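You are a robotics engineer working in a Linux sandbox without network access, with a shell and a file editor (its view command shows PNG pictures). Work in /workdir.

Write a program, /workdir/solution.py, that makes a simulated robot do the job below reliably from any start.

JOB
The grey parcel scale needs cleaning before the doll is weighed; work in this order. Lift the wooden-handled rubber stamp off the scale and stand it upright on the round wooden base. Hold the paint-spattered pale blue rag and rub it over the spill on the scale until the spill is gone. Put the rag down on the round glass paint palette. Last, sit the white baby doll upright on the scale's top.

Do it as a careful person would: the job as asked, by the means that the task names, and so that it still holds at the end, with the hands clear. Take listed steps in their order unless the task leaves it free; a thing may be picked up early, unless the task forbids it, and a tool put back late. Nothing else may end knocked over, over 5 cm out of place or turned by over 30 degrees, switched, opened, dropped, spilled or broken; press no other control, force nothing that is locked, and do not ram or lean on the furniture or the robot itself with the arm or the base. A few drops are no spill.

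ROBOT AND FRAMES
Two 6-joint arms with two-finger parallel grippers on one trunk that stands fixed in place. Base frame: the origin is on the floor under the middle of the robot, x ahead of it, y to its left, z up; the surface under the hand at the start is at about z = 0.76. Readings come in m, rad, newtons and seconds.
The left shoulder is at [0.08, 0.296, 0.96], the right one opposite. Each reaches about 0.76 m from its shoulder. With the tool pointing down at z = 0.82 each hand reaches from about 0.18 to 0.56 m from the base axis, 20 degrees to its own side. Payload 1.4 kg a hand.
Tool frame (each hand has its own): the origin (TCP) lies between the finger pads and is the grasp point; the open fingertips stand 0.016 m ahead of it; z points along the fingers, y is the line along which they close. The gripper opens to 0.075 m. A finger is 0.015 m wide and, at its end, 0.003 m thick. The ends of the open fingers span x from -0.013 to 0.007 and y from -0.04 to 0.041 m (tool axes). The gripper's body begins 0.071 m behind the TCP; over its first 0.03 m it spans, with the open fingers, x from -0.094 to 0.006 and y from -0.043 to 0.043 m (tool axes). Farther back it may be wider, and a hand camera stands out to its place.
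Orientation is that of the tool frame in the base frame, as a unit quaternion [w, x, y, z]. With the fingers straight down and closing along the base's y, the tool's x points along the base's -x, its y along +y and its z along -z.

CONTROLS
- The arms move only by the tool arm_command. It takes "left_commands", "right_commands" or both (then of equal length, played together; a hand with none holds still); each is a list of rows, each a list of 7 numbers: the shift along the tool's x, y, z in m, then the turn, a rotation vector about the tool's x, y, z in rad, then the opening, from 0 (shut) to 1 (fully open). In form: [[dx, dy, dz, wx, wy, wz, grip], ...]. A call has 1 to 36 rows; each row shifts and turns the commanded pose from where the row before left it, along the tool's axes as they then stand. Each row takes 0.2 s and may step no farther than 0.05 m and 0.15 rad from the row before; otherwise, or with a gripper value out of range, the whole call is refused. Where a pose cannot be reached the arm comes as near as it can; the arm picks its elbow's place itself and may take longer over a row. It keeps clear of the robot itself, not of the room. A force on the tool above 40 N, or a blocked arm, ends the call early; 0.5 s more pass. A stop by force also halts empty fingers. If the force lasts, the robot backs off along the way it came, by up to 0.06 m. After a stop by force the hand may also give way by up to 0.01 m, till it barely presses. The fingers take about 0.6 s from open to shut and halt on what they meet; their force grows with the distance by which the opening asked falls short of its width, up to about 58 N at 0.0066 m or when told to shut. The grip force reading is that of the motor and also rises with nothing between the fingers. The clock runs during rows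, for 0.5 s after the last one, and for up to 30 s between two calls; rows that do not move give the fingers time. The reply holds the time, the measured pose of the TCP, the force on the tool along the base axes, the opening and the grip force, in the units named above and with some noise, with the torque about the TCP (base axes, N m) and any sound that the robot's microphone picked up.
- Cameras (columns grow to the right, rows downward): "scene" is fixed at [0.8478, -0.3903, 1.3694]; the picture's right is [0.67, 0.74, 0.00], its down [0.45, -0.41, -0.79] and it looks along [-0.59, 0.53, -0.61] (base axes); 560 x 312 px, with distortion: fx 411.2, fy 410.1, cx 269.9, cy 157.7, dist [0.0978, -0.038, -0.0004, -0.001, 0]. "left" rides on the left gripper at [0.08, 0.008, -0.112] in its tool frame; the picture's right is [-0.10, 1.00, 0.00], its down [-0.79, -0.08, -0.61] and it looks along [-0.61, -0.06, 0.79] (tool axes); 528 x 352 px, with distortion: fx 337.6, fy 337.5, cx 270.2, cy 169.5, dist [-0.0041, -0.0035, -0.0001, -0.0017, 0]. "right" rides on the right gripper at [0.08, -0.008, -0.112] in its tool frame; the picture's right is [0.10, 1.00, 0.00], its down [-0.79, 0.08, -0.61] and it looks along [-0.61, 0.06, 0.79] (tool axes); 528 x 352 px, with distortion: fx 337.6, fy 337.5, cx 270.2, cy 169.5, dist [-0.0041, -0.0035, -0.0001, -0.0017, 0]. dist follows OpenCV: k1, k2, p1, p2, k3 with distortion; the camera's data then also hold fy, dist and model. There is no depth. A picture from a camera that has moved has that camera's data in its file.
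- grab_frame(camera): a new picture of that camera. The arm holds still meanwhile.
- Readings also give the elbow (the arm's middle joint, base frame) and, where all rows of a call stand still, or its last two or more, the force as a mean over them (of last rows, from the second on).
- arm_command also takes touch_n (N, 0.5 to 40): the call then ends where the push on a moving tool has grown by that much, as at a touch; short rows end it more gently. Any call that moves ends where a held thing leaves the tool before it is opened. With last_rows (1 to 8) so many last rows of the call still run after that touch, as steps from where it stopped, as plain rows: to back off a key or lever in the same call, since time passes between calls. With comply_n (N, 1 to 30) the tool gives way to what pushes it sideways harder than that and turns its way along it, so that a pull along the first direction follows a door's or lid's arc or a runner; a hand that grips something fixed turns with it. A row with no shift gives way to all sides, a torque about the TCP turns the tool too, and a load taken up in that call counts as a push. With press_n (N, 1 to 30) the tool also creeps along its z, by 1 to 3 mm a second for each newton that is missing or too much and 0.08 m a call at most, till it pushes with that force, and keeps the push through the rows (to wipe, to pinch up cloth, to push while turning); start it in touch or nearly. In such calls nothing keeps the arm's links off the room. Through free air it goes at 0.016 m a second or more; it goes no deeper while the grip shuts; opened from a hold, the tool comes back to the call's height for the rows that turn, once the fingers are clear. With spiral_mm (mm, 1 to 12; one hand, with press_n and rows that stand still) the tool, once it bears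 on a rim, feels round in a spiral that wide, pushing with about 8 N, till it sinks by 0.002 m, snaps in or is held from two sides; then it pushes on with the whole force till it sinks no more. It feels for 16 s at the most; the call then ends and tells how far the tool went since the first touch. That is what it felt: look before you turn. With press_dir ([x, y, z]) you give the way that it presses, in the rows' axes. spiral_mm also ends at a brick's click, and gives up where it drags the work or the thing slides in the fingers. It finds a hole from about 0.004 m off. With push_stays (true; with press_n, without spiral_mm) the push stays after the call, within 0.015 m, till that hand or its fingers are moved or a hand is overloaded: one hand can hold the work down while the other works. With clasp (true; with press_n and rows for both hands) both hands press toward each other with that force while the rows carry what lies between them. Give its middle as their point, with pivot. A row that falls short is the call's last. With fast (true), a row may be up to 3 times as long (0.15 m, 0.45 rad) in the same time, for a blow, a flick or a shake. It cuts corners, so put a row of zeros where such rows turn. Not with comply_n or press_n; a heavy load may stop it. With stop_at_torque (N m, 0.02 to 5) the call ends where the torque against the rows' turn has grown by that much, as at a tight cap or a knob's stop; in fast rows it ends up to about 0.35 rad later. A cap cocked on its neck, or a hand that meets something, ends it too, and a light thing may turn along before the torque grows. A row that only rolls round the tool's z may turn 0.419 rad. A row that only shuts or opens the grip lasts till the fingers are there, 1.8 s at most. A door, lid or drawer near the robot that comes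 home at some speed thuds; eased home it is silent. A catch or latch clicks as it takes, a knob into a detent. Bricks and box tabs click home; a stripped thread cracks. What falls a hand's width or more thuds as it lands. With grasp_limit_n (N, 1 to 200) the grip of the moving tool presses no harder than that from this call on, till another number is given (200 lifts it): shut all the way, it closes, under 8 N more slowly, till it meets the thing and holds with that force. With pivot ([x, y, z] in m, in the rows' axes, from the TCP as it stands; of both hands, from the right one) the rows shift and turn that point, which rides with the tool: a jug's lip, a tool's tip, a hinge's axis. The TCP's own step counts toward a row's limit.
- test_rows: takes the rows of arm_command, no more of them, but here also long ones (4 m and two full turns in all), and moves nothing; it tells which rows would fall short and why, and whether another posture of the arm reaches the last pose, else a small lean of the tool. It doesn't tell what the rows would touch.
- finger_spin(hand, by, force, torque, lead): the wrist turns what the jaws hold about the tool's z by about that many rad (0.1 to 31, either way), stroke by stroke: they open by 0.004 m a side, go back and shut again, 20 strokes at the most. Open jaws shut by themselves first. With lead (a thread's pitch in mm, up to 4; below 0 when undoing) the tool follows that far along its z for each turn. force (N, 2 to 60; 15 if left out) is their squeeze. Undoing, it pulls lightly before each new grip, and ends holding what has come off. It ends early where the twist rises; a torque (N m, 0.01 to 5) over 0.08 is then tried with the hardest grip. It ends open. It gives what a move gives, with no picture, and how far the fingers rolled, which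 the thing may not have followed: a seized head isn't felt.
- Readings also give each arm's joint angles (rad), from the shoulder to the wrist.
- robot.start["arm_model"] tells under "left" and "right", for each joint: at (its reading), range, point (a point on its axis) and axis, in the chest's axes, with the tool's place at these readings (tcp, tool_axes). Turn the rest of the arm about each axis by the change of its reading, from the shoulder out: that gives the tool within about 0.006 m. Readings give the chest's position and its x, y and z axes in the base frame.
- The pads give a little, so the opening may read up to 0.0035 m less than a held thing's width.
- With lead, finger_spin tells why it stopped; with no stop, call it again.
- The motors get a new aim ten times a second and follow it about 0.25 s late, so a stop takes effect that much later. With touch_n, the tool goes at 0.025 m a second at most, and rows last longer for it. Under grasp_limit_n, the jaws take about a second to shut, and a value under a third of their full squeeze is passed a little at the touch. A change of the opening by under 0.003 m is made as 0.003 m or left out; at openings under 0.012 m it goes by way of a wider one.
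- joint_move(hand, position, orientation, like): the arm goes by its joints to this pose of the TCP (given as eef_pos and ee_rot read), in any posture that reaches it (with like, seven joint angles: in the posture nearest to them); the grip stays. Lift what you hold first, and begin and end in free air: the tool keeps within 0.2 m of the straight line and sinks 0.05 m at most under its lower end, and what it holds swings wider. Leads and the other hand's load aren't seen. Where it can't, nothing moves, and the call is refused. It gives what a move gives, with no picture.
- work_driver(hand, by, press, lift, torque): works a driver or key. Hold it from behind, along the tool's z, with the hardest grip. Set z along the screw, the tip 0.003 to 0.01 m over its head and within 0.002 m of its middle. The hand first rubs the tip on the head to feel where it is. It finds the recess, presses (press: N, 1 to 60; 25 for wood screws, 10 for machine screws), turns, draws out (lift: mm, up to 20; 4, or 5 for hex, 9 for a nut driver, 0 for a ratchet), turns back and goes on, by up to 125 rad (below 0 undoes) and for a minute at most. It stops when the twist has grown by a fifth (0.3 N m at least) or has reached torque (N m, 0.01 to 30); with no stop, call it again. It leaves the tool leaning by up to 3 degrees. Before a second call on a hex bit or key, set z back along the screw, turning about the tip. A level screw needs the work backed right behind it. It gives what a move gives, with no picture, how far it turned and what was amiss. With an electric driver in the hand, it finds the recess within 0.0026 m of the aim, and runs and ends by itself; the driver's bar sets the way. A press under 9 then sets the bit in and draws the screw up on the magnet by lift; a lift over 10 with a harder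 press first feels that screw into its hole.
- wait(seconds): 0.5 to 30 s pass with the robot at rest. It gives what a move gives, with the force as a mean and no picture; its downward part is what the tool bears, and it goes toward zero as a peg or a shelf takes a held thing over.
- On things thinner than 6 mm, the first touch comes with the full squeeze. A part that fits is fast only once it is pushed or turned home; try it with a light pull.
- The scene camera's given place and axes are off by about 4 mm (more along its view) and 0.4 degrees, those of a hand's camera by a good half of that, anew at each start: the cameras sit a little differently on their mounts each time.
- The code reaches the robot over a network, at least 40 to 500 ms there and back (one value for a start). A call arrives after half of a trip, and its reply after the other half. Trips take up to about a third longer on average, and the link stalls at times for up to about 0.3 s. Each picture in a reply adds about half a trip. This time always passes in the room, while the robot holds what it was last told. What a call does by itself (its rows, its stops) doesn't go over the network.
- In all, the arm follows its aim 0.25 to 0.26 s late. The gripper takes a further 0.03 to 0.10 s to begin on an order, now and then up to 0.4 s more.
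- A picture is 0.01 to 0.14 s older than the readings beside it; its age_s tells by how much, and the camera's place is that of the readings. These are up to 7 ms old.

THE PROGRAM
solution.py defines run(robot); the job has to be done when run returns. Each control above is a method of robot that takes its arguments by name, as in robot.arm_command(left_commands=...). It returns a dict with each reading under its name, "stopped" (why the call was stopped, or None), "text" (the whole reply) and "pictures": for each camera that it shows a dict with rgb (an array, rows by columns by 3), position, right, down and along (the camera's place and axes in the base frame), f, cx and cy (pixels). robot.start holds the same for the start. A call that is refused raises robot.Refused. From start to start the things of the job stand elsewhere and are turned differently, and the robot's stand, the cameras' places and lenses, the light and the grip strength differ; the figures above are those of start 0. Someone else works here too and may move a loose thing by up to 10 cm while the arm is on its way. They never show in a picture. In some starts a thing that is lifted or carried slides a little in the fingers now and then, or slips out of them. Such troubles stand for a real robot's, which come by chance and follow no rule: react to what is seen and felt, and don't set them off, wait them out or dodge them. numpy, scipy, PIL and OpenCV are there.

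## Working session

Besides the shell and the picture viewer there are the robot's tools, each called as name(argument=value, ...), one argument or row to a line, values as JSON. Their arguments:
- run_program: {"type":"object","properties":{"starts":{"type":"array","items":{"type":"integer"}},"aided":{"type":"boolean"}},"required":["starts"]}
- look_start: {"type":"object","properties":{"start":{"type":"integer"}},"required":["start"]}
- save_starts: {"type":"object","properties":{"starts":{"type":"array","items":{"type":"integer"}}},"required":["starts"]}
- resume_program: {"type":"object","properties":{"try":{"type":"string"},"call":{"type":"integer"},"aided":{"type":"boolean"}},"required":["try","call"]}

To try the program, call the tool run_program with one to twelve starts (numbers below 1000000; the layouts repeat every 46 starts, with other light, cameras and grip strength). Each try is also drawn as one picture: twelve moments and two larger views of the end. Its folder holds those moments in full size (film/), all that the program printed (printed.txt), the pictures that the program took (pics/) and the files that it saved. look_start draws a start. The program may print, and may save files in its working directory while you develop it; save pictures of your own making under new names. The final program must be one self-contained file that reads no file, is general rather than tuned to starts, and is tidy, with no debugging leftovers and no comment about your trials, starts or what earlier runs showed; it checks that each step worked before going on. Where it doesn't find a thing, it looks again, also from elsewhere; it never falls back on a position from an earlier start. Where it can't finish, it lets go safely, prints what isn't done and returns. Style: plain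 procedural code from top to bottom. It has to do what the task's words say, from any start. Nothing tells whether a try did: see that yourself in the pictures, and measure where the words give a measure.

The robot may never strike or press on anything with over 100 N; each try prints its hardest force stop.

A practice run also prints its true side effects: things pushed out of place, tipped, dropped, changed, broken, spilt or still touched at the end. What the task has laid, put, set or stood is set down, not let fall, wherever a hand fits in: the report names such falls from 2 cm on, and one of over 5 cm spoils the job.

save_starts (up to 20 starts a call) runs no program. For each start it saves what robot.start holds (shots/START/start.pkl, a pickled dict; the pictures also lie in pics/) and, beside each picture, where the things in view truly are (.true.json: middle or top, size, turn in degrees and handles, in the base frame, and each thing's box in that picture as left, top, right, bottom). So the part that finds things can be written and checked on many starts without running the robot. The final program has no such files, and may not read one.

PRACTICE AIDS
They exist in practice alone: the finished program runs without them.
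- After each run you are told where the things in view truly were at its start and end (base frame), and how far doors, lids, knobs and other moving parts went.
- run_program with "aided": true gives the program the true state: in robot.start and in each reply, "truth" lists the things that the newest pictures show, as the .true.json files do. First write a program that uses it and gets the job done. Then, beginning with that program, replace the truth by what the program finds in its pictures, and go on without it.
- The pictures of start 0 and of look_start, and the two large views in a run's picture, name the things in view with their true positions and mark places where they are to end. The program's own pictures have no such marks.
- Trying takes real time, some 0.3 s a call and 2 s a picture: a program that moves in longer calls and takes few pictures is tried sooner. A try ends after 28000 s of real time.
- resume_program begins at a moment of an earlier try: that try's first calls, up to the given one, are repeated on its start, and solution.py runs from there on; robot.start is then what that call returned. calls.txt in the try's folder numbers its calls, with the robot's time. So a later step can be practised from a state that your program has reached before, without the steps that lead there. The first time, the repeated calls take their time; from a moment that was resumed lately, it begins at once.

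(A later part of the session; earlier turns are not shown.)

run_program(
  starts=[9000,9003,9006,9009,9012,9015,9018,9021,9024,9027,9030,9033],
)

```text
start 9000: the program ran to its end; ended at 236 s after 190 calls; force stops 0; side effects: none; picture: runs/070_start9000/film.png
truly, at the start (base frame, m): rubber stamp middle [0.341, 0.102, 0.817], turned 69.0 degrees; display base top [0.423, -0.159, 0.771], turned -36.0 degrees; paint rag middle [0.253, 0.358, 0.761], its own corners [[0.143, 0.451, 0.761], [0.158, 0.254, 0.761], [0.356, 0.268, 0.761], [0.341, 0.465, 0.761]], 100% lying open; glass lid palette middle [0.461, 0.359, 0.768], turned 92.0 degrees; baby doll middle [0.214, -0.162, 0.795], turned -138.0 degrees; parcel scale pan top [0.298, 0.12, 0.778], turned -90.0 degrees; doll head middle [0.215, -0.164, 0.86], turned to -0.0 degrees (shut 0.0, open 90.0); parcel scale tare button middle [0.194, 0.065, 0.779], slid to -0.0 (shut 0.0, open 0.002); doll left arm middle [0.252, -0.152, 0.805], turned to -0.0 degrees (shut 0.0, open 60.0); parcel scale middle [0.28, 0.12, 0.769], turned -90.0 degrees; doll left leg middle [0.254, -0.168, 0.771], turned to -0.0 degrees (shut 0.0, open 80.0); doll right arm middle [0.201, -0.199, 0.805], turned to -0.0 degrees (shut 0.0, open 60.0); doll right leg middle [0.216, -0.202, 0.771], turned to -0.0 degrees (shut 0.0, open 80.0); display base middle [0.423, -0.159, 0.766], turned -36.0 degrees; moss bag middle [0.529, 0.09, 0.77]; silicone finger cap middle [0.448, 0.507, 0.767], turned 161.0 degrees
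truly, at the end (base frame, m): rubber stamp middle [0.42, -0.159, 0.811], turned 36.0 degrees; display base top [0.423, -0.159, 0.771], turned -36.0 degrees; paint rag middle [0.45, 0.363, 0.789], its own corners [[0.497, 0.355, 0.775], [0.423, 0.358, 0.775], [0.438, 0.372, 0.778], [0.508, 0.385, 0.773]], 20% lying open; glass lid palette middle [0.461, 0.359, 0.768], turned 92.0 degrees; baby doll middle [0.295, 0.12, 0.813], turned -153.0 degrees; silicone finger cap middle [0.448, 0.507, 0.767], turned 161.0 degrees; doll head middle [0.296, 0.119, 0.878], turned to -0.0 degrees (shut 0.0, open 90.0); silicone finger cap middle [0.5, 0.523, 0.767], turned -137.0 degrees; doll left arm middle [0.334, 0.12, 0.823], turned to -0.0 degrees (shut 0.0, open 60.0); parcel scale middle [0.28, 0.12, 0.769], turned -90.0 degrees; doll right arm middle [0.272, 0.088, 0.823], turned to -0.0 degrees (shut 0.0, open 60.0); doll left leg middle [0.332, 0.104, 0.789], turned to 0.0 degrees (shut 0.0, open 80.0); doll right leg middle [0.286, 0.081, 0.789], turned to 0.0 degrees (shut 0.0, open 80.0); display base middle [0.423, -0.159, 0.766], turned -36.0 degrees; silicone finger cap middle [0.53, 0.601, 0.767], turned -161.0 degrees; parcel scale tare button middle [0.194, 0.065, 0.779], slid to -0.0 (shut 0.0, open 0.002)
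truly, parts that move: doll head turns from 0 (shut) to 90 (open) degrees: -0 at the start, -0 to -0 on the way, -0 at the end; parcel scale tare button slides from 0 (shut) to 2 (open) mm: -0 at the start, -0 to -0 on the way, -0 at the end; doll left arm turns from 0 (shut) to 60 (open) degrees: -0 at the start, -0 to -0 on the way, -0 at the end; doll left leg turns from 0 (shut) to 80 (open) degrees: -0 at the start, -0 to -0 on the way, 0 at the end; doll right arm turns from 0 (shut) to 60 (open) degrees: -0 at the start, -0 to -0 on the way, -0 at the end; doll right leg turns from 0 (shut) to 80 (open) degrees: -0 at the start, -0 to -0 on the way, 0 at the end; glue gun trigger turns from 0 (shut) to 17 (open) degrees: -0 at the start, -0 to -0 on the way, -0 at the end
Done: find the things
Done: stand the stamp on the wooden base
Done: wipe the spill off the scale
Done: put the rag on the palette
Done: sit the doll on the scale

start 9003: the program ran to its end; ended at 259 s after 190 calls; force stops 0; side effects: none; picture: runs/070_start9003/film.png
truly, at the start (base frame, m): rubber stamp middle [0.339, 0.083, 0.817], turned -34.0 degrees; display base top [0.473, -0.11, 0.771], turned 117.0 degrees; paint rag middle [0.253, 0.308, 0.761], its own corners [[0.143, 0.401, 0.761], [0.158, 0.204, 0.761], [0.356, 0.218, 0.761], [0.341, 0.415, 0.761]], 100% lying open; glass lid palette middle [0.491, 0.323, 0.768], turned -76.0 degrees; baby doll middle [0.317, -0.245, 0.795], turned 67.0 degrees; parcel scale pan top [0.298, 0.07, 0.778], turned -90.0 degrees; doll head middle [0.315, -0.244, 0.86], turned to -0.0 degrees (shut 0.0, open 90.0); doll right arm middle [0.314, -0.206, 0.805], turned to -0.0 degrees (shut 0.0, open 60.0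); doll right leg middle [0.298, -0.209, 0.771], turned to -0.0 degrees (shut 0.0, open 80.0); doll left arm middle [0.286, -0.27, 0.805], turned to -0.0 degrees (shut 0.0, open 60.0); display base middle [0.473, -0.11, 0.766], turned 117.0 degrees; parcel scale middle [0.28, 0.07, 0.769], turned -90.0 degrees; moss bag middle [0.529, 0.04, 0.77]; silicone finger cap middle [0.448, 0.457, 0.767], turned 161.0 degrees; yarn comb middle [0.67, -0.09, 0.762], turned -82.0 degrees; silicone finger cap middle [0.5, 0.473, 0.767], turned -137.0 degrees
truly, at the end (base frame, m): rubber stamp middle [0.47, -0.106, 0.811], turned -12.0 degrees; display base top [0.473, -0.11, 0.771], turned 117.0 degrees; paint rag middle [0.484, 0.347, 0.787], its own corners [[0.448, 0.331, 0.774], [0.485, 0.3, 0.776], [0.545, 0.376, 0.769], [0.492, 0.39, 0.771]], 23% lying open; glass lid palette middle [0.491, 0.323, 0.768], turned -76.0 degrees; baby doll middle [0.297, 0.067, 0.813], turned 62.0 degrees; parcel scale pan top [0.298, 0.07, 0.778], turned -90.0 degrees; silicone finger cap middle [0.448, 0.457, 0.767], turned 161.0 degrees; silicone finger cap middle [0.5, 0.473, 0.767], turned -137.0 degrees; doll right arm middle [0.297, 0.106, 0.823], turned to -0.0 degrees (shut 0.0, open 60.0); doll right leg middle [0.281, 0.104, 0.789], turned to 0.0 degrees (shut 0.0, open 80.0); doll head middle [0.295, 0.068, 0.878], turned to -0.2 degrees (shut 0.0, open 90.0); silicone finger cap middle [0.53, 0.551, 0.767], turned -161.0 degrees; doll left leg middle [0.257, 0.059, 0.789], turned to 0.0 degrees (shut 0.0, open 80.0); doll left arm middle [0.264, 0.045, 0.823], turned to -0.0 degrees (shut 0.0, open 60.0); parcel scale middle [0.28, 0.07, 0.769], turned -90.0 degrees; glue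 gun trigger middle [0.563, 0.599, 0.777], turned to -0.0 degrees (shut 0.0, open 17.0)
truly, parts that move: doll head turns from 0 (shut) to 90 (open) degrees: -0 at the start, -0.2 to -0 on the way, -0.2 at the end; doll right arm turns from 0 (shut) to 60 (open) degrees: -0 at the start, -0 to -0 on the way, -0 at the end; doll right leg turns from 0 (shut) to 80 (open) degrees: -0 at the start, -0 to -0 on the way, 0 at the end; doll left arm turns from 0 (shut) to 60 (open) degrees: -0 at the start, -0 to -0 on the way, -0 at the end; glue gun trigger turns from 0 (shut) to 17 (open) degrees: -0 at the start, -0 to -0 on the way, -0 at the end; parcel scale tare button slides from 0 (shut) to 2 (open) mm: -0 at the start, -0 to -0 on the way, -0 at the end; doll left leg turns from 0 (shut) to 80 (open) degrees: -0 at the start, -0 to -0 on the way, 0 at the end; loaded glue stick slides from 0 (shut) to 110 (open) mm: 0 at the start, 0 to 0 on the way, 0 at the end
Done: find the things
Done: stand the stamp on the wooden base
Done: wipe the spill off the scale
Done: put the rag on the palette
Done: sit the doll on the scale

start 9006: the program ran to its end; ended at 261 s after 187 calls; force stops 0; side effects: none; picture: runs/070_start9006/film.png
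truly, at the start (base frame, m): rubber stamp middle [0.353, 0.137, 0.817], turned -63.0 degrees; display base top [0.407, -0.159, 0.771], turned -37.0 degrees; paint rag middle [0.253, 0.358, 0.761], its own corners [[0.143, 0.451, 0.761], [0.158, 0.254, 0.761], [0.356, 0.268, 0.761], [0.341, 0.465, 0.761]], 100% lying open; glass lid palette middle [0.52, 0.356, 0.768], turned -88.0 degrees; baby doll middle [0.215, -0.072, 0.795], turned -122.0 degrees; parcel scale pan top [0.298, 0.12, 0.778], turned -90.0 degrees; doll head middle [0.217, -0.073, 0.86], turned to -0.0 degrees (shut 0.0, open 90.0); doll left arm middle [0.249, -0.053, 0.805], turned to -0.0 degrees (shut 0.0, open 60.0); doll right arm middle [0.212, -0.111, 0.805], turned to -0.0 degrees (shut 0.0, open 60.0); doll left leg middle [0.255, -0.067, 0.771], turned to -0.0 degrees (shut 0.0, open 80.0); doll right leg middle [0.228, -0.11, 0.771], turned to -0.0 degrees (shut 0.0, open 80.0); parcel scale tare button middle [0.194, 0.065, 0.779], slid to -0.0 (shut 0.0, open 0.002); parcel scale middle [0.28, 0.12, 0.769], turned -90.0 degrees; display base middle [0.407, -0.159, 0.766], turned -37.0 degrees; moss bag middle [0.529, 0.09, 0.77]; silicone finger cap middle [0.448, 0.508, 0.767], turned 161.0 degrees
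truly, at the end (base frame, m): rubber stamp middle [0.4, -0.161, 0.811], turned -93.0 degrees; display base top [0.407, -0.159, 0.771], turned -37.0 degrees; paint rag middle [0.528, 0.356, 0.786], its own corners [[0.581, 0.353, 0.772], [0.488, 0.321, 0.776], [0.492, 0.351, 0.776], [0.557, 0.384, 0.774]], 24% lying open; glass lid palette middle [0.52, 0.356, 0.768], turned -88.0 degrees; baby doll middle [0.297, 0.121, 0.813], turned -101.0 degrees; parcel scale pan top [0.298, 0.12, 0.778], turned -90.0 degrees; silicone finger cap middle [0.448, 0.508, 0.767], turned 161.0 degrees; doll head middle [0.299, 0.12, 0.878], turned to 1.6 degrees (shut 0.0, open 90.0); doll left arm middle [0.322, 0.151, 0.823], turned to -0.0 degrees (shut 0.0, open 60.0); doll left leg middle [0.333, 0.14, 0.789], turned to -0.0 degrees (shut 0.0, open 80.0); silicone finger cap middle [0.5, 0.523, 0.767], turned -137.0 degrees; parcel scale middle [0.28, 0.12, 0.769], turned -90.0 degrees; doll right arm middle [0.309, 0.083, 0.823], turned to -0.0 degrees (shut 0.0, open 60.0); doll right leg middle [0.323, 0.09, 0.789], turned to -0.0 degrees (shut 0.0, open 80.0); display base middle [0.407, -0.159, 0.766], turned -37.0 degrees; silicone finger cap middle [0.53, 0.601, 0.767], turned -161.0 degrees
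truly, parts that move: doll head turns from 0 (shut) to 90 (open) degrees: -0 at the start, -0 to 1.6 on the way, 1.6 at the end; doll left arm turns from 0 (shut) to 60 (open) degrees: -0 at the start, -0 to -0 on the way, -0 at the end; doll right arm turns from 0 (shut) to 60 (open) degrees: -0 at the start, -0 to -0 on the way, -0 at the end; doll left leg turns from 0 (shut) to 80 (open) degrees: -0 at the start, -0 to -0 on the way, -0 at the end; doll right leg turns from 0 (shut) to 80 (open) degrees: -0 at the start, -0 to -0 on the way, -0 at the end; parcel scale tare button slides from 0 (shut) to 2 (open) mm: -0 at the start, -0 to -0 on the way, -0 at the end; glue gun trigger turns from 0 (shut) to 17 (open) degrees: -0 at the start, -0 to -0 on the way, -0 at the end
Done: find the things
Done: stand the stamp on the wooden base
Done: wipe the spill off the scale
Done: put the rag on the palette
Done: sit the doll on the scale

start 9009: the program ran to its end; ended at 244 s after 199 calls; force stops 0; side effects: none; picture: runs/070_start9009/film.png
truly, at the start (base frame, m): rubber stamp middle [0.354, 0.161, 0.817], turned -1.0 degrees; display base top [0.573, -0.046, 0.771], turned -84.0 degrees; paint rag middle [0.253, 0.408, 0.761], its own corners [[0.143, 0.501, 0.761], [0.158, 0.304, 0.761], [0.356, 0.318, 0.761], [0.341, 0.515, 0.761]], 100% lying open; glass lid palette middle [0.489, 0.428, 0.768], turned 0.0 degrees; baby doll middle [0.379, -0.117, 0.795], turned -101.0 degrees; parcel scale pan top [0.298, 0.17, 0.778], turned -90.0 degrees; parcel scale tare button middle [0.194, 0.115, 0.779], slid to -0.0 (shut 0.0, open 0.002); doll head middle [0.381, -0.118, 0.86], turned to -0.0 degrees (shut 0.0, open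 90.0); parcel scale middle [0.28, 0.17, 0.769], turned -90.0 degrees; doll left arm middle [0.403, -0.086, 0.805], turned to -0.0 degrees (shut 0.0, open 60.0); doll right arm middle [0.391, -0.155, 0.805], turned to -0.0 degrees (shut 0.0, open 60.0); doll left leg middle [0.414, -0.098, 0.771], turned to -0.0 degrees (shut 0.0, open 80.0); doll right leg middle [0.405, -0.148, 0.771], turned to -0.0 degrees (shut 0.0, open 80.0); moss bag middle [0.529, 0.14, 0.77]; silicone finger cap middle [0.448, 0.557, 0.767], turned 161.0 degrees; glue trimming middle [0.602, 0.238, 0.761], its own corners [[0.588, 0.25, 0.761], [0.603, 0.232, 0.761], [0.614, 0.23, 0.761], [0.616, 0.237, 0.761]], 100% lying open
truly, at the end (base frame, m): rubber stamp middle [0.574, -0.047, 0.811], turned -32.0 degrees; display base top [0.573, -0.046, 0.771], turned -84.0 degrees; paint rag middle [0.482, 0.435, 0.786], its own corners [[0.532, 0.492, 0.769], [0.462, 0.441, 0.775], [0.434, 0.389, 0.774], [0.53, 0.419, 0.774]], 23% lying open; glass lid palette middle [0.489, 0.428, 0.768], turned 0.0 degrees; baby doll middle [0.303, 0.176, 0.813], turned -69.0 degrees; parcel scale pan top [0.298, 0.17, 0.778], turned -90.0 degrees; doll left arm middle [0.308, 0.215, 0.823], turned to -0.0 degrees (shut 0.0, open 60.0); doll head middle [0.305, 0.176, 0.878], turned to -0.0 degrees (shut 0.0, open 90.0); doll left leg middle [0.323, 0.211, 0.789], turned to 0.0 degrees (shut 0.0, open 80.0); silicone finger cap middle [0.448, 0.557, 0.767], turned 161.0 degrees; parcel scale middle [0.28, 0.17, 0.769], turned -90.0 degrees; doll right arm middle [0.333, 0.15, 0.823], turned to -0.0 degrees (shut 0.0, open 60.0); doll right leg middle [0.342, 0.163, 0.789], turned to 0.0 degrees (shut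 0.0, open 80.0); silicone finger cap middle [0.5, 0.573, 0.767], turned -137.0 degrees; silicone finger cap middle [0.53, 0.651, 0.767], turned -161.0 degrees
truly, parts that move: parcel scale tare button slides from 0 (shut) to 2 (open) mm: -0 at the start, -0 to -0 on the way, -0 at the end; doll head turns from 0 (shut) to 90 (open) degrees: -0 at the start, -0 to -0 on the way, -0 at the end; doll left arm turns from 0 (shut) to 60 (open) degrees: -0 at the start, -0 to -0 on the way, -0 at the end; doll right arm turns from 0 (shut) to 60 (open) degrees: -0 at the start, -0 to -0 on the way, -0 at the end; doll left leg turns from 0 (shut) to 80 (open) degrees: -0 at the start, -0 to -0 on the way, 0 at the end; doll right leg turns from 0 (shut) to 80 (open) degrees: -0 at the start, -0 to -0 on the way, 0 at the end; glue gun trigger turns from 0 (shut) to 17 (open) degrees: -0 at the start, -0 to -0 on the way, -0 at the end
Done: find the things
Done: stand the stamp on the wooden base
Done: wipe the spill off the scale
Done: put the rag on the palette
Done: sit the doll on the scale

start 9012: the program ran to its end; ended at 312 s after 194 calls; force stops 0; side effects: none; picture: runs/070_start9012/film.png
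truly, at the start (base frame, m): rubber stamp middle [0.353, 0.183, 0.817], turned -52.0 degrees; display base top [0.401, -0.019, 0.771], turned 114.0 degrees; paint rag middle [0.253, 0.408, 0.761], its own corners [[0.143, 0.501, 0.761], [0.158, 0.304, 0.761], [0.356, 0.318, 0.761], [0.341, 0.515, 0.761]], 100% lying open; glass lid palette middle [0.48, 0.391, 0.768], turned -121.0 degrees; baby doll middle [0.29, -0.157, 0.795], turned 136.0 degrees; parcel scale pan top [0.298, 0.17, 0.778], turned -90.0 degrees; parcel scale tare button middle [0.194, 0.115, 0.779], slid to -0.0 (shut 0.0, open 0.002); doll head middle [0.288, -0.159, 0.86], turned to -0.0 degrees (shut 0.0, open 90.0); doll right arm middle [0.252, -0.146, 0.805], turned to -0.0 degrees (shut 0.0, open 60.0); parcel scale middle [0.28, 0.17, 0.769], turned -90.0 degrees; display base middle [0.401, -0.019, 0.766], turned 114.0 degrees; silicone finger cap middle [0.448, 0.557, 0.767], turned 161.0 degrees; doll right leg middle [0.25, -0.162, 0.771], turned to -0.0 degrees (shut 0.0, open 80.0); doll left arm middle [0.302, -0.194, 0.805], turned to -0.0 degrees (shut 0.0, open 60.0); silicone finger cap middle [0.5, 0.573, 0.767], turned -137.0 degrees; doll left leg middle [0.286, -0.197, 0.771], turned to -0.0 degrees (shut 0.0, open 80.0)
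truly, at the end (base frame, m): rubber stamp middle [0.396, -0.017, 0.811], turned -87.0 degrees; display base top [0.401, -0.019, 0.771], turned 114.0 degrees; paint rag middle [0.48, 0.39, 0.789], its own corners [[0.516, 0.404, 0.775], [0.423, 0.353, 0.772], [0.448, 0.416, 0.774], [0.547, 0.417, 0.77]], 21% lying open; glass lid palette middle [0.48, 0.391, 0.768], turned -121.0 degrees; baby doll middle [0.303, 0.175, 0.813], turned 166.0 degrees; doll head middle [0.302, 0.173, 0.878], turned to -0.1 degrees (shut 0.0, open 90.0); doll right arm middle [0.265, 0.165, 0.823], turned to -0.0 degrees (shut 0.0, open 60.0); silicone finger cap middle [0.448, 0.557, 0.767], turned 161.0 degrees; parcel scale middle [0.28, 0.17, 0.769], turned -90.0 degrees; doll left arm middle [0.332, 0.149, 0.823], turned to -0.0 degrees (shut 0.0, open 60.0); doll right leg middle [0.271, 0.15, 0.789], turned to 0.0 degrees (shut 0.0, open 80.0); doll left leg middle [0.32, 0.138, 0.789], turned to 0.0 degrees (shut 0.0, open 80.0); parcel scale tare button middle [0.194, 0.115, 0.779], slid to -0.0 (shut 0.0, open 0.002); silicone finger cap middle [0.5, 0.573, 0.767], turned -137.0 degrees; silicone finger cap middle [0.53, 0.651, 0.767], turned -161.0 degrees
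truly, parts that move: parcel scale tare button slides from 0 (shut) to 2 (open) mm: -0 at the start, -0 to -0 on the way, -0 at the end; doll head turns from 0 (shut) to 90 (open) degrees: -0 at the start, -0.1 to -0 on the way, -0.1 at the end; doll right arm turns from 0 (shut) to 60 (open) degrees: -0 at the start, -0 to -0 on the way, -0 at the end; doll right leg turns from 0 (shut) to 80 (open) degrees: -0 at the start, -0 to -0 on the way, 0 at the end; doll left arm turns from 0 (shut) to 60 (open) degrees: -0 at the start, -0 to -0 on the way, -0 at the end; doll left leg turns from 0 (shut) to 80 (open) degrees: -0 at the start, -0 to -0 on the way, 0 at the end; glue gun trigger turns from 0 (shut) to 17 (open) degrees: -0 at the start, -0 to -0 on the way, -0 at the end; glue gun stand turns from 70 (shut) to 0 (open) degrees: 0 at the start, 0 to 0 on the way, 0 at the end
Done: find the things
Done: stand the stamp on the wooden base
Done: wipe the spill off the scale
Done: put the rag on the palette
Done: sit the doll on the scale

start 9015: the program ran to its end; ended at 335 s after 315 calls; force stops 0; side effects: none; picture: runs/070_start9015/film.png
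truly, at the start (base frame, m): rubber stamp middle [0.367, 0.127, 0.817], turned -78.0 degrees; display base top [0.459, -0.159, 0.771], turned 162.0 degrees; paint rag middle [0.253, 0.358, 0.761], its own corners [[0.143, 0.451, 0.761], [0.158, 0.254, 0.761], [0.356, 0.268, 0.761], [0.341, 0.465, 0.761]], 100% lying open; glass lid palette middle [0.492, 0.321, 0.768], turned -102.0 degrees; baby doll middle [0.327, -0.177, 0.795], turned -46.0 degrees; parcel scale pan top [0.298, 0.12, 0.778], turned -90.0 degrees; doll head middle [0.328, -0.176, 0.86], turned to -0.0 degrees (shut 0.0, open 90.0); doll left arm middle [0.316, -0.139, 0.805], turned to -0.0 degrees (shut 0.0, open 60.0); parcel scale middle [0.28, 0.12, 0.769], turned -90.0 degrees; doll left leg middle [0.332, -0.137, 0.771], turned to -0.0 degrees (shut 0.0, open 80.0); parcel scale tare button middle [0.194, 0.065, 0.779], slid to -0.0 (shut 0.0, open 0.002); doll right arm middle [0.364, -0.189, 0.805], turned to -0.0 degrees (shut 0.0, open 60.0); doll right leg middle [0.367, -0.174, 0.771], turned to -0.0 degrees (shut 0.0, open 80.0); display base middle [0.459, -0.159, 0.766], turned 162.0 degrees; moss bag middle [0.529, 0.09, 0.77]; glue trimming middle [0.602, 0.188, 0.761], its own corners [[0.588, 0.2, 0.761], [0.603, 0.182, 0.761], [0.614, 0.18, 0.761], [0.616, 0.187, 0.761]], 100% lying open
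truly, at the end (base frame, m): rubber stamp middle [0.461, -0.164, 0.811], turned -96.0 degrees; display base top [0.459, -0.159, 0.771], turned 162.0 degrees; paint rag middle [0.485, 0.331, 0.79], its own corners [[0.485, 0.31, 0.783], [0.478, 0.289, 0.78], [0.516, 0.375, 0.774], [0.52, 0.413, 0.761]], 22% lying open; glass lid palette middle [0.492, 0.321, 0.768], turned -102.0 degrees; baby doll middle [0.305, 0.111, 0.813], turned -5.0 degrees; silicone finger cap middle [0.448, 0.507, 0.767], turned 161.0 degrees; silicone finger cap middle [0.5, 0.523, 0.767], turned -137.0 degrees; doll left arm middle [0.272, 0.132, 0.823], turned to -0.0 degrees (shut 0.0, open 60.0); doll head middle [0.305, 0.113, 0.878], turned to -4.5 degrees (shut 0.0, open 90.0); doll left leg middle [0.282, 0.144, 0.789], turned to -0.0 degrees (shut 0.0, open 80.0); doll right arm middle [0.341, 0.126, 0.823], turned to -0.0 degrees (shut 0.0, open 60.0); doll right leg middle [0.333, 0.14, 0.789], turned to 0.0 degrees (shut 0.0, open 80.0); parcel scale middle [0.28, 0.12, 0.769], turned -90.0 degrees; silicone finger cap middle [0.53, 0.601, 0.767], turned -161.0 degrees; display base middle [0.459, -0.159, 0.766], turned 162.0 degrees; glue gun trigger middle [0.563, 0.649, 0.777], turned to -0.0 degrees (shut 0.0, open 17.0)
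truly, parts that move: doll head turns from 0 (shut) to 90 (open) degrees: -0 at the start, -4.5 to -0 on the way, -4.5 at the end; doll left arm turns from 0 (shut) to 60 (open) degrees: -0 at the start, -0 to -0 on the way, -0 at the end; doll left leg turns from 0 (shut) to 80 (open) degrees: -0 at the start, -0 to -0 on the way, -0 at the end; parcel scale tare button slides from 0 (shut) to 2 (open) mm: -0 at the start, -0 to -0 on the way, -0 at the end; doll right arm turns from 0 (shut) to 60 (open) degrees: -0 at the start, -0 to -0 on the way, -0 at the end; doll right leg turns from 0 (shut) to 80 (open) degrees: -0 at the start, -0 to -0 on the way, 0 at the end; glue gun trigger turns from 0 (shut) to 17 (open) degrees: -0 at the start, -0 to -0 on the way, -0 at the end
Done: find the things
Done: stand the stamp on the wooden base
Done: wipe the spill off the scale
Done: put the rag on the palette
Done: sit the doll on the scale

start 9018: the program ran to its end; ended at 241 s after 189 calls; force stops 0; side effects: none; picture: runs/070_start9018/film.png
truly, at the start (base frame, m): rubber stamp middle [0.433, 0.107, 0.817], turned -140.0 degrees; display base top [0.647, -0.09, 0.771], turned -123.0 degrees; paint rag middle [0.353, 0.358, 0.761], its own corners [[0.243, 0.451, 0.761], [0.258, 0.254, 0.761], [0.456, 0.268, 0.761], [0.441, 0.465, 0.761]], 100% lying open; glass lid palette middle [0.585, 0.366, 0.768], turned 14.0 degrees; baby doll middle [0.287, -0.089, 0.795], turned 123.0 degrees; parcel scale pan top [0.398, 0.12, 0.778], turned -90.0 degrees; doll head middle [0.285, -0.09, 0.86], turned to 0.0 degrees (shut 0.0, open 90.0); doll right arm middle [0.253, -0.07, 0.805], turned to -0.0 degrees (shut 0.0, open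 60.0); doll left arm middle [0.291, -0.128, 0.805], turned to -0.0 degrees (shut 0.0, open 60.0); doll right leg middle [0.247, -0.085, 0.771], turned to 0.0 degrees (shut 0.0, open 80.0); doll left leg middle [0.275, -0.127, 0.771], turned to -0.0 degrees (shut 0.0, open 80.0); parcel scale tare button middle [0.294, 0.065, 0.779], slid to -0.0 (shut 0.0, open 0.002); parcel scale middle [0.38, 0.12, 0.769], turned -90.0 degrees; moss bag middle [0.629, 0.09, 0.77]; silicone finger cap middle [0.548, 0.507, 0.767], turned 161.0 degrees; silicone finger cap middle [0.6, 0.523, 0.767], turned -137.0 degrees
truly, at the end (base frame, m): rubber stamp middle [0.64, -0.099, 0.811], turned -152.0 degrees; display base top [0.647, -0.09, 0.771], turned -123.0 degrees; paint rag middle [0.582, 0.382, 0.787], its own corners [[0.565, 0.408, 0.78], [0.583, 0.329, 0.776], [0.635, 0.357, 0.774], [0.599, 0.401, 0.775]], 26% lying open; glass lid palette middle [0.585, 0.366, 0.768], turned 14.0 degrees; baby doll middle [0.408, 0.128, 0.813], turned 132.0 degrees; parcel scale pan top [0.398, 0.12, 0.778], turned -90.0 degrees; doll right arm middle [0.371, 0.142, 0.823], turned to -0.0 degrees (shut 0.0, open 60.0); doll head middle [0.406, 0.127, 0.878], turned to 0.1 degrees (shut 0.0, open 90.0); silicone finger cap middle [0.548, 0.507, 0.767], turned 161.0 degrees; doll right leg middle [0.367, 0.126, 0.789], turned to 0.0 degrees (shut 0.0, open 80.0); parcel scale middle [0.38, 0.12, 0.769], turned -90.0 degrees; silicone finger cap middle [0.6, 0.523, 0.767], turned -137.0 degrees; doll left arm middle [0.417, 0.09, 0.823], turned to -0.0 degrees (shut 0.0, open 60.0); parcel scale tare button middle [0.294, 0.065, 0.779], slid to -0.0 (shut 0.0, open 0.002)
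truly, parts that move: doll head turns from 0 (shut) to 90 (open) degrees: 0 at the start, 0 to 0.1 on the way, 0.1 at the end; doll right arm turns from 0 (shut) to 60 (open) degrees: -0 at the start, -0 to -0 on the way, -0 at the end; doll left arm turns from 0 (shut) to 60 (open) degrees: -0 at the start, -0 to -0 on the way, -0 at the end; doll right leg turns from 0 (shut) to 80 (open) degrees: 0 at the start, 0 to 0 on the way, 0 at the end; doll left leg turns from 0 (shut) to 80 (open) degrees: -0 at the start, -0 to -0 on the way, 0 at the end; parcel scale tare button slides from 0 (shut) to 2 (open) mm: -0 at the start, -0 to -0 on the way, -0 at the end; glue gun trigger turns from 0 (shut) to 17 (open) degrees: -0 at the start, -0 to -0 on the way, -0 at the end
Done: find the things
Done: stand the stamp on the wooden base
Done: wipe the spill off the scale
Done: put the rag on the palette
Done: sit the doll on the scale

start 9021: the program ran to its end; ended at 256 s after 195 calls; force stops 0; side effects: none; picture: runs/070_start9021/film.png
truly, at the start (base frame, m): rubber stamp middle [0.39, 0.117, 0.817], turned 79.0 degrees; display base top [0.568, -0.029, 0.771], turned -72.0 degrees; paint rag middle [0.303, 0.358, 0.761], its own corners [[0.193, 0.451, 0.761], [0.208, 0.254, 0.761], [0.406, 0.268, 0.761], [0.391, 0.465, 0.761]], 100% lying open; glass lid palette middle [0.527, 0.359, 0.768], turned -85.0 degrees; baby doll middle [0.365, -0.024, 0.795], turned -172.0 degrees; parcel scale pan top [0.348, 0.12, 0.778], turned -90.0 degrees; doll head middle [0.365, -0.026, 0.86], turned to -0.0 degrees (shut 0.0, open 90.0); doll right arm middle [0.333, -0.047, 0.805], turned to -0.0 degrees (shut 0.0, open 60.0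); parcel scale tare button middle [0.244, 0.065, 0.779], slid to -0.0 (shut 0.0, open 0.002); doll right leg middle [0.344, -0.059, 0.771], turned to -0.0 degrees (shut 0.0, open 80.0); doll left arm middle [0.402, -0.037, 0.805], turned to -0.0 degrees (shut 0.0, open 60.0); doll left leg middle [0.395, -0.051, 0.771], turned to -0.0 degrees (shut 0.0, open 80.0); parcel scale middle [0.33, 0.12, 0.769], turned -90.0 degrees; display base middle [0.568, -0.029, 0.766], turned -72.0 degrees; moss bag middle [0.579, 0.09, 0.77]; silicone finger cap middle [0.498, 0.507, 0.767], turned 161.0 degrees
truly, at the end (base frame, m): rubber stamp middle [0.574, -0.033, 0.811], turned 91.0 degrees; display base top [0.568, -0.029, 0.771], turned -72.0 degrees; paint rag middle [0.539, 0.359, 0.789], its own corners [[0.501, 0.348, 0.776], [0.497, 0.368, 0.775], [0.607, 0.359, 0.769], [0.564, 0.402, 0.773]], 19% lying open; glass lid palette middle [0.527, 0.359, 0.768], turned -85.0 degrees; baby doll middle [0.356, 0.129, 0.813], turned -159.0 degrees; parcel scale pan top [0.348, 0.12, 0.778], turned -90.0 degrees; doll head middle [0.357, 0.127, 0.878], turned to -0.1 degrees (shut 0.0, open 90.0); silicone finger cap middle [0.498, 0.507, 0.767], turned 161.0 degrees; doll right arm middle [0.33, 0.1, 0.823], turned to -0.0 degrees (shut 0.0, open 60.0); doll left arm middle [0.395, 0.124, 0.823], turned to -0.0 degrees (shut 0.0, open 60.0); parcel scale middle [0.33, 0.12, 0.769], turned -90.0 degrees; silicone finger cap middle [0.55, 0.523, 0.767], turned -137.0 degrees; doll left leg middle [0.391, 0.109, 0.789], turned to 0.0 degrees (shut 0.0, open 80.0); silicone finger cap middle [0.58, 0.601, 0.767], turned -161.0 degrees
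truly, parts that move: doll head turns from 0 (shut) to 90 (open) degrees: -0 at the start, -0.1 to -0 on the way, -0.1 at the end; doll right arm turns from 0 (shut) to 60 (open) degrees: -0 at the start, -0 to -0 on the way, -0 at the end; parcel scale tare button slides from 0 (shut) to 2 (open) mm: -0 at the start, -0 to -0 on the way, -0 at the end; doll right leg turns from 0 (shut) to 80 (open) degrees: -0 at the start, -0 to -0 on the way, 0 at the end; doll left arm turns from 0 (shut) to 60 (open) degrees: -0 at the start, -0 to -0 on the way, -0 at the end; doll left leg turns from 0 (shut) to 80 (open) degrees: -0 at the start, -0 to -0 on the way, 0 at the end; glue gun trigger turns from 0 (shut) to 17 (open) degrees: -0 at the start, -0 to -0 on the way, -0 at the end; loaded glue stick slides from 0 (shut) to 110 (open) mm: 0 at the start, 0 to 0 on the way, 0 at the end
Done: find the things
Done: stand the stamp on the wooden base
Done: wipe the spill off the scale
Done: put the rag on the palette
Done: sit the doll on the scale

start 9024: the program ran to its end; ended at 216 s after 184 calls; force stops 0; side effects: none; picture: runs/070_start9024/film.png
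truly, at the start (base frame, m): rubber stamp middle [0.416, 0.079, 0.817], turned 15.0 degrees; display base top [0.459, -0.21, 0.771], turned 145.0 degrees; paint rag middle [0.303, 0.308, 0.761], its own corners [[0.193, 0.401, 0.761], [0.208, 0.204, 0.761], [0.406, 0.218, 0.761], [0.391, 0.415, 0.761]], 100% lying open; glass lid palette middle [0.543, 0.276, 0.768], turned 172.0 degrees; baby doll middle [0.25, -0.112, 0.795], turned 6.0 degrees; parcel scale pan top [0.348, 0.07, 0.778], turned -90.0 degrees; doll head middle [0.25, -0.11, 0.86], turned to -0.0 degrees (shut 0.0, open 90.0); doll right arm middle [0.283, -0.09, 0.805], turned to -0.0 degrees (shut 0.0, open 60.0); doll left arm middle [0.214, -0.097, 0.805], turned to -0.0 degrees (shut 0.0, open 60.0); doll right leg middle [0.272, -0.079, 0.771], turned to 0.0 degrees (shut 0.0, open 80.0); doll left leg middle [0.221, -0.084, 0.771], turned to -0.0 degrees (shut 0.0, open 80.0); parcel scale tare button middle [0.244, 0.015, 0.779], slid to -0.0 (shut 0.0, open 0.002); parcel scale middle [0.33, 0.07, 0.769], turned -90.0 degrees; display base middle [0.459, -0.21, 0.766], turned 145.0 degrees; silicone finger cap middle [0.498, 0.457, 0.767], turned 161.0 degrees; moss bag middle [0.579, 0.04, 0.77]
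truly, at the end (base frame, m): rubber stamp middle [0.458, -0.205, 0.811], turned -18.0 degrees; display base top [0.459, -0.21, 0.771], turned 145.0 degrees; paint rag middle [0.549, 0.268, 0.786], its own corners [[0.496, 0.255, 0.773], [0.508, 0.273, 0.775], [0.585, 0.242, 0.773], [0.618, 0.318, 0.768]], 23% lying open; glass lid palette middle [0.543, 0.276, 0.768], turned 172.0 degrees; baby doll middle [0.349, 0.072, 0.813], turned 15.0 degrees; parcel scale pan top [0.348, 0.07, 0.778], turned -90.0 degrees; silicone finger cap middle [0.498, 0.457, 0.767], turned 161.0 degrees; doll head middle [0.349, 0.074, 0.878], turned to 0.0 degrees (shut 0.0, open 90.0); silicone finger cap middle [0.55, 0.473, 0.767], turned -137.0 degrees; doll left leg middle [0.316, 0.096, 0.789], turned to 0.0 degrees (shut 0.0, open 80.0); doll right arm middle [0.378, 0.099, 0.823], turned to -0.0 degrees (shut 0.0, open 60.0); doll right leg middle [0.366, 0.109, 0.789], turned to -0.0 degrees (shut 0.0, open 80.0); display base middle [0.459, -0.21, 0.766], turned 145.0 degrees; parcel scale middle [0.33, 0.07, 0.769], turned -90.0 degrees; silicone finger cap middle [0.58, 0.551, 0.767], turned -161.0 degrees
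truly, parts that move: doll head turns from 0 (shut) to 90 (open) degrees: -0 at the start, -0 to -0 on the way, 0 at the end; doll right arm turns from 0 (shut) to 60 (open) degrees: -0 at the start, -0 to -0 on the way, -0 at the end; doll left arm turns from 0 (shut) to 60 (open) degrees: -0 at the start, -0 to -0 on the way, -0 at the end; doll right leg turns from 0 (shut) to 80 (open) degrees: 0 at the start, 0 to 0 on the way, -0 at the end; doll left leg turns from 0 (shut) to 80 (open) degrees: -0 at the start, -0 to -0 on the way, 0 at the end; parcel scale tare button slides from 0 (shut) to 2 (open) mm: -0 at the start, -0 to -0 on the way, -0 at the end; glue gun trigger turns from 0 (shut) to 17 (open) degrees: -0 at the start, -0 to -0 on the way, -0 at the end
Done: find the things
Done: stand the stamp on the wooden base
Done: wipe the spill off the scale
Done: put the rag on the palette
Done: sit the doll on the scale

start 9027: the program ran to its end; ended at 221 s after 186 calls; force stops 0; side effects: none; picture: runs/070_start9027/film.png
truly, at the start (base frame, m): rubber stamp middle [0.342, 0.062, 0.817], turned 57.0 degrees; display base top [0.498, -0.195, 0.771], turned -130.0 degrees; paint rag middle [0.253, 0.308, 0.761], its own corners [[0.143, 0.401, 0.761], [0.158, 0.204, 0.761], [0.356, 0.218, 0.761], [0.341, 0.415, 0.761]], 100% lying open; glass lid palette middle [0.515, 0.254, 0.768], turned 176.0 degrees; baby doll middle [0.269, -0.201, 0.795], turned 130.0 degrees; parcel scale pan top [0.298, 0.07, 0.778], turned -90.0 degrees; doll head middle [0.267, -0.202, 0.86], turned to -0.0 degrees (shut 0.0, open 90.0); doll left arm middle [0.277, -0.239, 0.805], turned to -0.0 degrees (shut 0.0, open 60.0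); parcel scale tare button middle [0.194, 0.015, 0.779], slid to -0.0 (shut 0.0, open 0.002); parcel scale middle [0.28, 0.07, 0.769], turned -90.0 degrees; doll right leg middle [0.229, -0.201, 0.771], turned to -0.0 degrees (shut 0.0, open 80.0); doll left leg middle [0.262, -0.241, 0.771], turned to -0.0 degrees (shut 0.0, open 80.0); display base middle [0.498, -0.195, 0.766], turned -130.0 degrees; moss bag middle [0.529, 0.04, 0.77]; yarn comb middle [0.67, -0.09, 0.762], turned -82.0 degrees; silicone finger cap middle [0.448, 0.458, 0.767], turned 161.0 degrees
truly, at the end (base frame, m): rubber stamp middle [0.49, -0.195, 0.811], turned 20.0 degrees; display base top [0.498, -0.195, 0.771], turned -130.0 degrees; paint rag middle [0.52, 0.268, 0.789], its own corners [[0.498, 0.26, 0.777], [0.451, 0.244, 0.771], [0.587, 0.254, 0.77], [0.606, 0.286, 0.761]], 22% lying open; glass lid palette middle [0.515, 0.254, 0.768], turned 176.0 degrees; baby doll middle [0.298, 0.064, 0.813], turned 175.0 degrees; silicone finger cap middle [0.448, 0.458, 0.767], turned 161.0 degrees; silicone finger cap middle [0.5, 0.473, 0.767], turned -137.0 degrees; doll head middle [0.298, 0.062, 0.878], turned to -0.0 degrees (shut 0.0, open 90.0); silicone finger cap middle [0.53, 0.551, 0.767], turned -161.0 degrees; doll right arm middle [0.262, 0.049, 0.823], turned to -0.0 degrees (shut 0.0, open 60.0); parcel scale middle [0.28, 0.07, 0.769], turned -90.0 degrees; doll left arm middle [0.331, 0.042, 0.823], turned to -0.0 degrees (shut 0.0, open 60.0); glue gun trigger middle [0.563, 0.6, 0.777], turned to -0.0 degrees (shut 0.0, open 17.0); doll right leg middle [0.269, 0.035, 0.789], turned to 0.0 degrees (shut 0.0, open 80.0); doll left leg middle [0.32, 0.03, 0.789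], turned to 0.0 degrees (shut 0.0, open 80.0); display base middle [0.498, -0.195, 0.766], turned -130.0 degrees
truly, parts that move: doll head turns from 0 (shut) to 90 (open) degrees: -0 at the start, -0 to -0 on the way, -0 at the end; doll left arm turns from 0 (shut) to 60 (open) degrees: -0 at the start, -0 to -0 on the way, -0 at the end; parcel scale tare button slides from 0 (shut) to 2 (open) mm: -0 at the start, -0 to -0 on the way, -0 at the end; doll right leg turns from 0 (shut) to 80 (open) degrees: -0 at the start, -0 to -0 on the way, 0 at the end; doll left leg turns from 0 (shut) to 80 (open) degrees: -0 at the start, -0 to -0 on the way, 0 at the end; glue gun trigger turns from 0 (shut) to 17 (open) degrees: -0 at the start, -0 to -0 on the way, -0 at the end; doll right arm turns from 0 (shut) to 60 (open) degrees: -0 at the start, -0 to -0 on the way, -0 at the end
Done: find the things
Done: stand the stamp on the wooden base
Done: wipe the spill off the scale
Done: put the rag on the palette
Done: sit the doll on the scale

start 9030: the program ran to its end; ended at 264 s after 199 calls; force stops 0; side effects: none; picture: runs/070_start9030/film.png
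truly, at the start (base frame, m): rubber stamp middle [0.335, 0.109, 0.817], turned -86.0 degrees; display base top [0.545, -0.071, 0.771], turned -88.0 degrees; paint rag middle [0.253, 0.358, 0.761], its own corners [[0.143, 0.451, 0.761], [0.158, 0.254, 0.761], [0.356, 0.268, 0.761], [0.341, 0.465, 0.761]], 100% lying open; glass lid palette middle [0.467, 0.365, 0.768], turned 172.0 degrees; baby doll middle [0.211, -0.113, 0.795], turned -75.0 degrees; parcel scale pan top [0.298, 0.12, 0.778], turned -90.0 degrees; doll head middle [0.213, -0.113, 0.86], turned to 0.0 degrees (shut 0.0, open 90.0); doll left arm middle [0.22, -0.075, 0.805], turned to -0.0 degrees (shut 0.0, open 60.0); doll right arm middle [0.237, -0.142, 0.805], turned to -0.0 degrees (shut 0.0, open 60.0); doll left leg middle [0.235, -0.081, 0.771], turned to -0.0 degrees (shut 0.0, open 80.0); doll right leg middle [0.247, -0.13, 0.771], turned to 0.0 degrees (shut 0.0, open 80.0); parcel scale middle [0.28, 0.12, 0.769], turned -90.0 degrees; silicone finger cap middle [0.448, 0.508, 0.767], turned 161.0 degrees; display base middle [0.545, -0.071, 0.766], turned -88.0 degrees; moss bag middle [0.529, 0.09, 0.77]; silicone finger cap middle [0.5, 0.523, 0.767], turned -137.0 degrees
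truly, at the end (base frame, m): rubber stamp middle [0.548, -0.072, 0.811], turned -117.0 degrees; paint rag middle [0.465, 0.375, 0.789], its own corners [[0.5, 0.383, 0.779], [0.43, 0.365, 0.784], [0.43, 0.39, 0.774], [0.56, 0.379, 0.768]], 25% lying open; glass lid palette middle [0.467, 0.365, 0.768], turned 172.0 degrees; baby doll middle [0.304, 0.116, 0.813], turned -49.0 degrees; parcel scale pan top [0.298, 0.12, 0.778], turned -90.0 degrees; silicone finger cap middle [0.448, 0.508, 0.767], turned 161.0 degrees; doll left arm middle [0.295, 0.154, 0.823], turned to -0.0 degrees (shut 0.0, open 60.0); doll head middle [0.306, 0.117, 0.878], turned to -0.0 degrees (shut 0.0, open 90.0); doll left leg middle [0.311, 0.156, 0.789], turned to 0.0 degrees (shut 0.0, open 80.0); silicone finger cap middle [0.5, 0.523, 0.767], turned -137.0 degrees; parcel scale middle [0.28, 0.12, 0.769], turned -90.0 degrees; doll right arm middle [0.341, 0.102, 0.823], turned to -0.0 degrees (shut 0.0, open 60.0); doll right leg middle [0.345, 0.117, 0.789], turned to 0.0 degrees (shut 0.0, open 80.0); silicone finger cap middle [0.53, 0.601, 0.767], turned -161.0 degrees; glue gun trigger middle [0.563, 0.65, 0.777], turned to -0.0 degrees (shut 0.0, open 17.0)
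truly, parts that move: doll head turns from 0 (shut) to 90 (open) degrees: 0 at the start, 0 to 0 on the way, -0 at the end; doll left arm turns from 0 (shut) to 60 (open) degrees: -0 at the start, -0 to -0 on the way, -0 at the end; doll right arm turns from 0 (shut) to 60 (open) degrees: -0 at the start, -0 to -0 on the way, -0 at the end; doll left leg turns from 0 (shut) to 80 (open) degrees: -0 at the start, -0 to -0 on the way, 0 at the end; doll right leg turns from 0 (shut) to 80 (open) degrees: 0 at the start, 0 to 0 on the way, 0 at the end; glue gun trigger turns from 0 (shut) to 17 (open) degrees: -0 at the start, -0 to -0 on the way, -0 at the end; parcel scale tare button slides from 0 (shut) to 2 (open) mm: -0 at the start, -0 to -0 on the way, -0 at the end; glue gun stand turns from 70 (shut) to 0 (open) degrees: 0 at the start, 0 to 0 on the way, 0 at the end
Done: find the things
Done: stand the stamp on the wooden base
Done: wipe the spill off the scale
Done: put the rag on the palette
Done: sit the doll on the scale

start 9033: the program ran to its end; ended at 266 s after 205 calls; force stops 0; side effects: none; picture: runs/070_start9033/film.png
truly, at the start (base frame, m): rubber stamp middle [0.339, 0.131, 0.817], turned 94.0 degrees; display base top [0.524, -0.14, 0.771], turned 81.0 degrees; paint rag middle [0.253, 0.358, 0.761], its own corners [[0.143, 0.451, 0.761], [0.158, 0.254, 0.761], [0.356, 0.268, 0.761], [0.341, 0.465, 0.761]], 100% lying open; glass lid palette middle [0.495, 0.369, 0.768], turned -13.0 degrees; baby doll middle [0.357, -0.217, 0.795], turned -52.0 degrees; parcel scale pan top [0.298, 0.12, 0.778], turned -90.0 degrees; doll head middle [0.359, -0.216, 0.86], turned to -0.0 degrees (shut 0.0, open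 90.0); doll left arm middle [0.35, -0.178, 0.805], turned to -0.0 degrees (shut 0.0, open 60.0); doll left leg middle [0.366, -0.178, 0.771], turned to -0.0 degrees (shut 0.0, open 80.0); doll right arm middle [0.393, -0.233, 0.805], turned to -0.0 degrees (shut 0.0, open 60.0); doll right leg middle [0.397, -0.218, 0.771], turned to -0.0 degrees (shut 0.0, open 80.0); parcel scale middle [0.28, 0.12, 0.769], turned -90.0 degrees; parcel scale tare button middle [0.194, 0.065, 0.779], slid to -0.0 (shut 0.0, open 0.002); display base middle [0.524, -0.14, 0.766], turned 81.0 degrees; moss bag middle [0.529, 0.09, 0.77]; silicone finger cap middle [0.448, 0.507, 0.767], turned 161.0 degrees
truly, at the end (base frame, m): rubber stamp middle [0.52, -0.139, 0.811], turned 40.0 degrees; display base top [0.524, -0.14, 0.771], turned 81.0 degrees; paint rag middle [0.484, 0.35, 0.787], its own corners [[0.521, 0.338, 0.779], [0.475, 0.395, 0.775], [0.45, 0.372, 0.774], [0.545, 0.31, 0.77]], 23% lying open; glass lid palette middle [0.495, 0.369, 0.768], turned -13.0 degrees; baby doll middle [0.301, 0.12, 0.813], turned -3.0 degrees; silicone finger cap middle [0.448, 0.507, 0.767], turned 161.0 degrees; doll left arm middle [0.267, 0.141, 0.823], turned to -0.0 degrees (shut 0.0, open 60.0); doll head middle [0.301, 0.122, 0.878], turned to -1.0 degrees (shut 0.0, open 90.0); doll left leg middle [0.277, 0.153, 0.789], turned to 0.0 degrees (shut 0.0, open 80.0); silicone finger cap middle [0.5, 0.523, 0.767], turned -137.0 degrees; doll right arm middle [0.336, 0.137, 0.823], turned to -0.0 degrees (shut 0.0, open 60.0); doll right leg middle [0.328, 0.15, 0.789], turned to 0.0 degrees (shut 0.0, open 80.0); parcel scale middle [0.28, 0.12, 0.769], turned -90.0 degrees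; silicone finger cap middle [0.53, 0.601, 0.767], turned -161.0 degrees; parcel scale tare button middle [0.194, 0.065, 0.779], slid to -0.0 (shut 0.0, open 0.002); glue gun trigger middle [0.563, 0.649, 0.777], turned to -0.0 degrees (shut 0.0, open 17.0)
truly, parts that move: doll head turns from 0 (shut) to 90 (open) degrees: -0 at the start, -1 to -0 on the way, -1 at the end; doll left arm turns from 0 (shut) to 60 (open) degrees: -0 at the start, -0 to -0 on the way, -0 at the end; doll left leg turns from 0 (shut) to 80 (open) degrees: -0 at the start, -0 to -0 on the way, 0 at the end; doll right arm turns from 0 (shut) to 60 (open) degrees: -0 at the start, -0 to -0 on the way, -0 at the end; doll right leg turns from 0 (shut) to 80 (open) degrees: -0 at the start, -0 to -0 on the way, 0 at the end; parcel scale tare button slides from 0 (shut) to 2 (open) mm: -0 at the start, -0 to -0 on the way, -0 at the end; glue gun trigger turns from 0 (shut) to 17 (open) degrees: -0 at the start, -0 to -0 on the way, -0 at the end; glue gun stand turns from 70 (shut) to 0 (open) degrees: 0 at the start, 0 to 0 on the way, 0 at the end
Done: find the things
Done: stand the stamp on the wooden base
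Done: wipe the spill off the scale
Done: put the rag on the palette
Done: sit the doll on the scale
```

```bash
cd /workdir/dev; python v_clean.py 070; grep -c wait ../runs/070_*/calls.txt; cut -c1-150 ../runs/070_start9015/calls.txt | sed -n 1,8p; grep -n "wait\|grasp_limit\|press_n" ../runs/070_start9015/calls.txt | cut -c1-200
```

```text
../runs/070_start9000/calls.txt:0
../runs/070_start9003/calls.txt:0
../runs/070_start9006/calls.txt:0
../runs/070_start9009/calls.txt:0
../runs/070_start9012/calls.txt:0
../runs/070_start9015/calls.txt:0
../runs/070_start9018/calls.txt:0
../runs/070_start9021/calls.txt:0
../runs/070_start9024/calls.txt:0
../runs/070_start9027/calls.txt:0
../runs/070_start9030/calls.txt:0
../runs/070_start9033/calls.txt:0
1 2.5 s arm_command
2 7.1 s arm_command
3 7.1 s grab_frame
4 9.1 s test_rows
5 11.9 s arm_command
6 11.9 s grab_frame
7 15.7 s arm_command
8 15.8 s grab_frame
```

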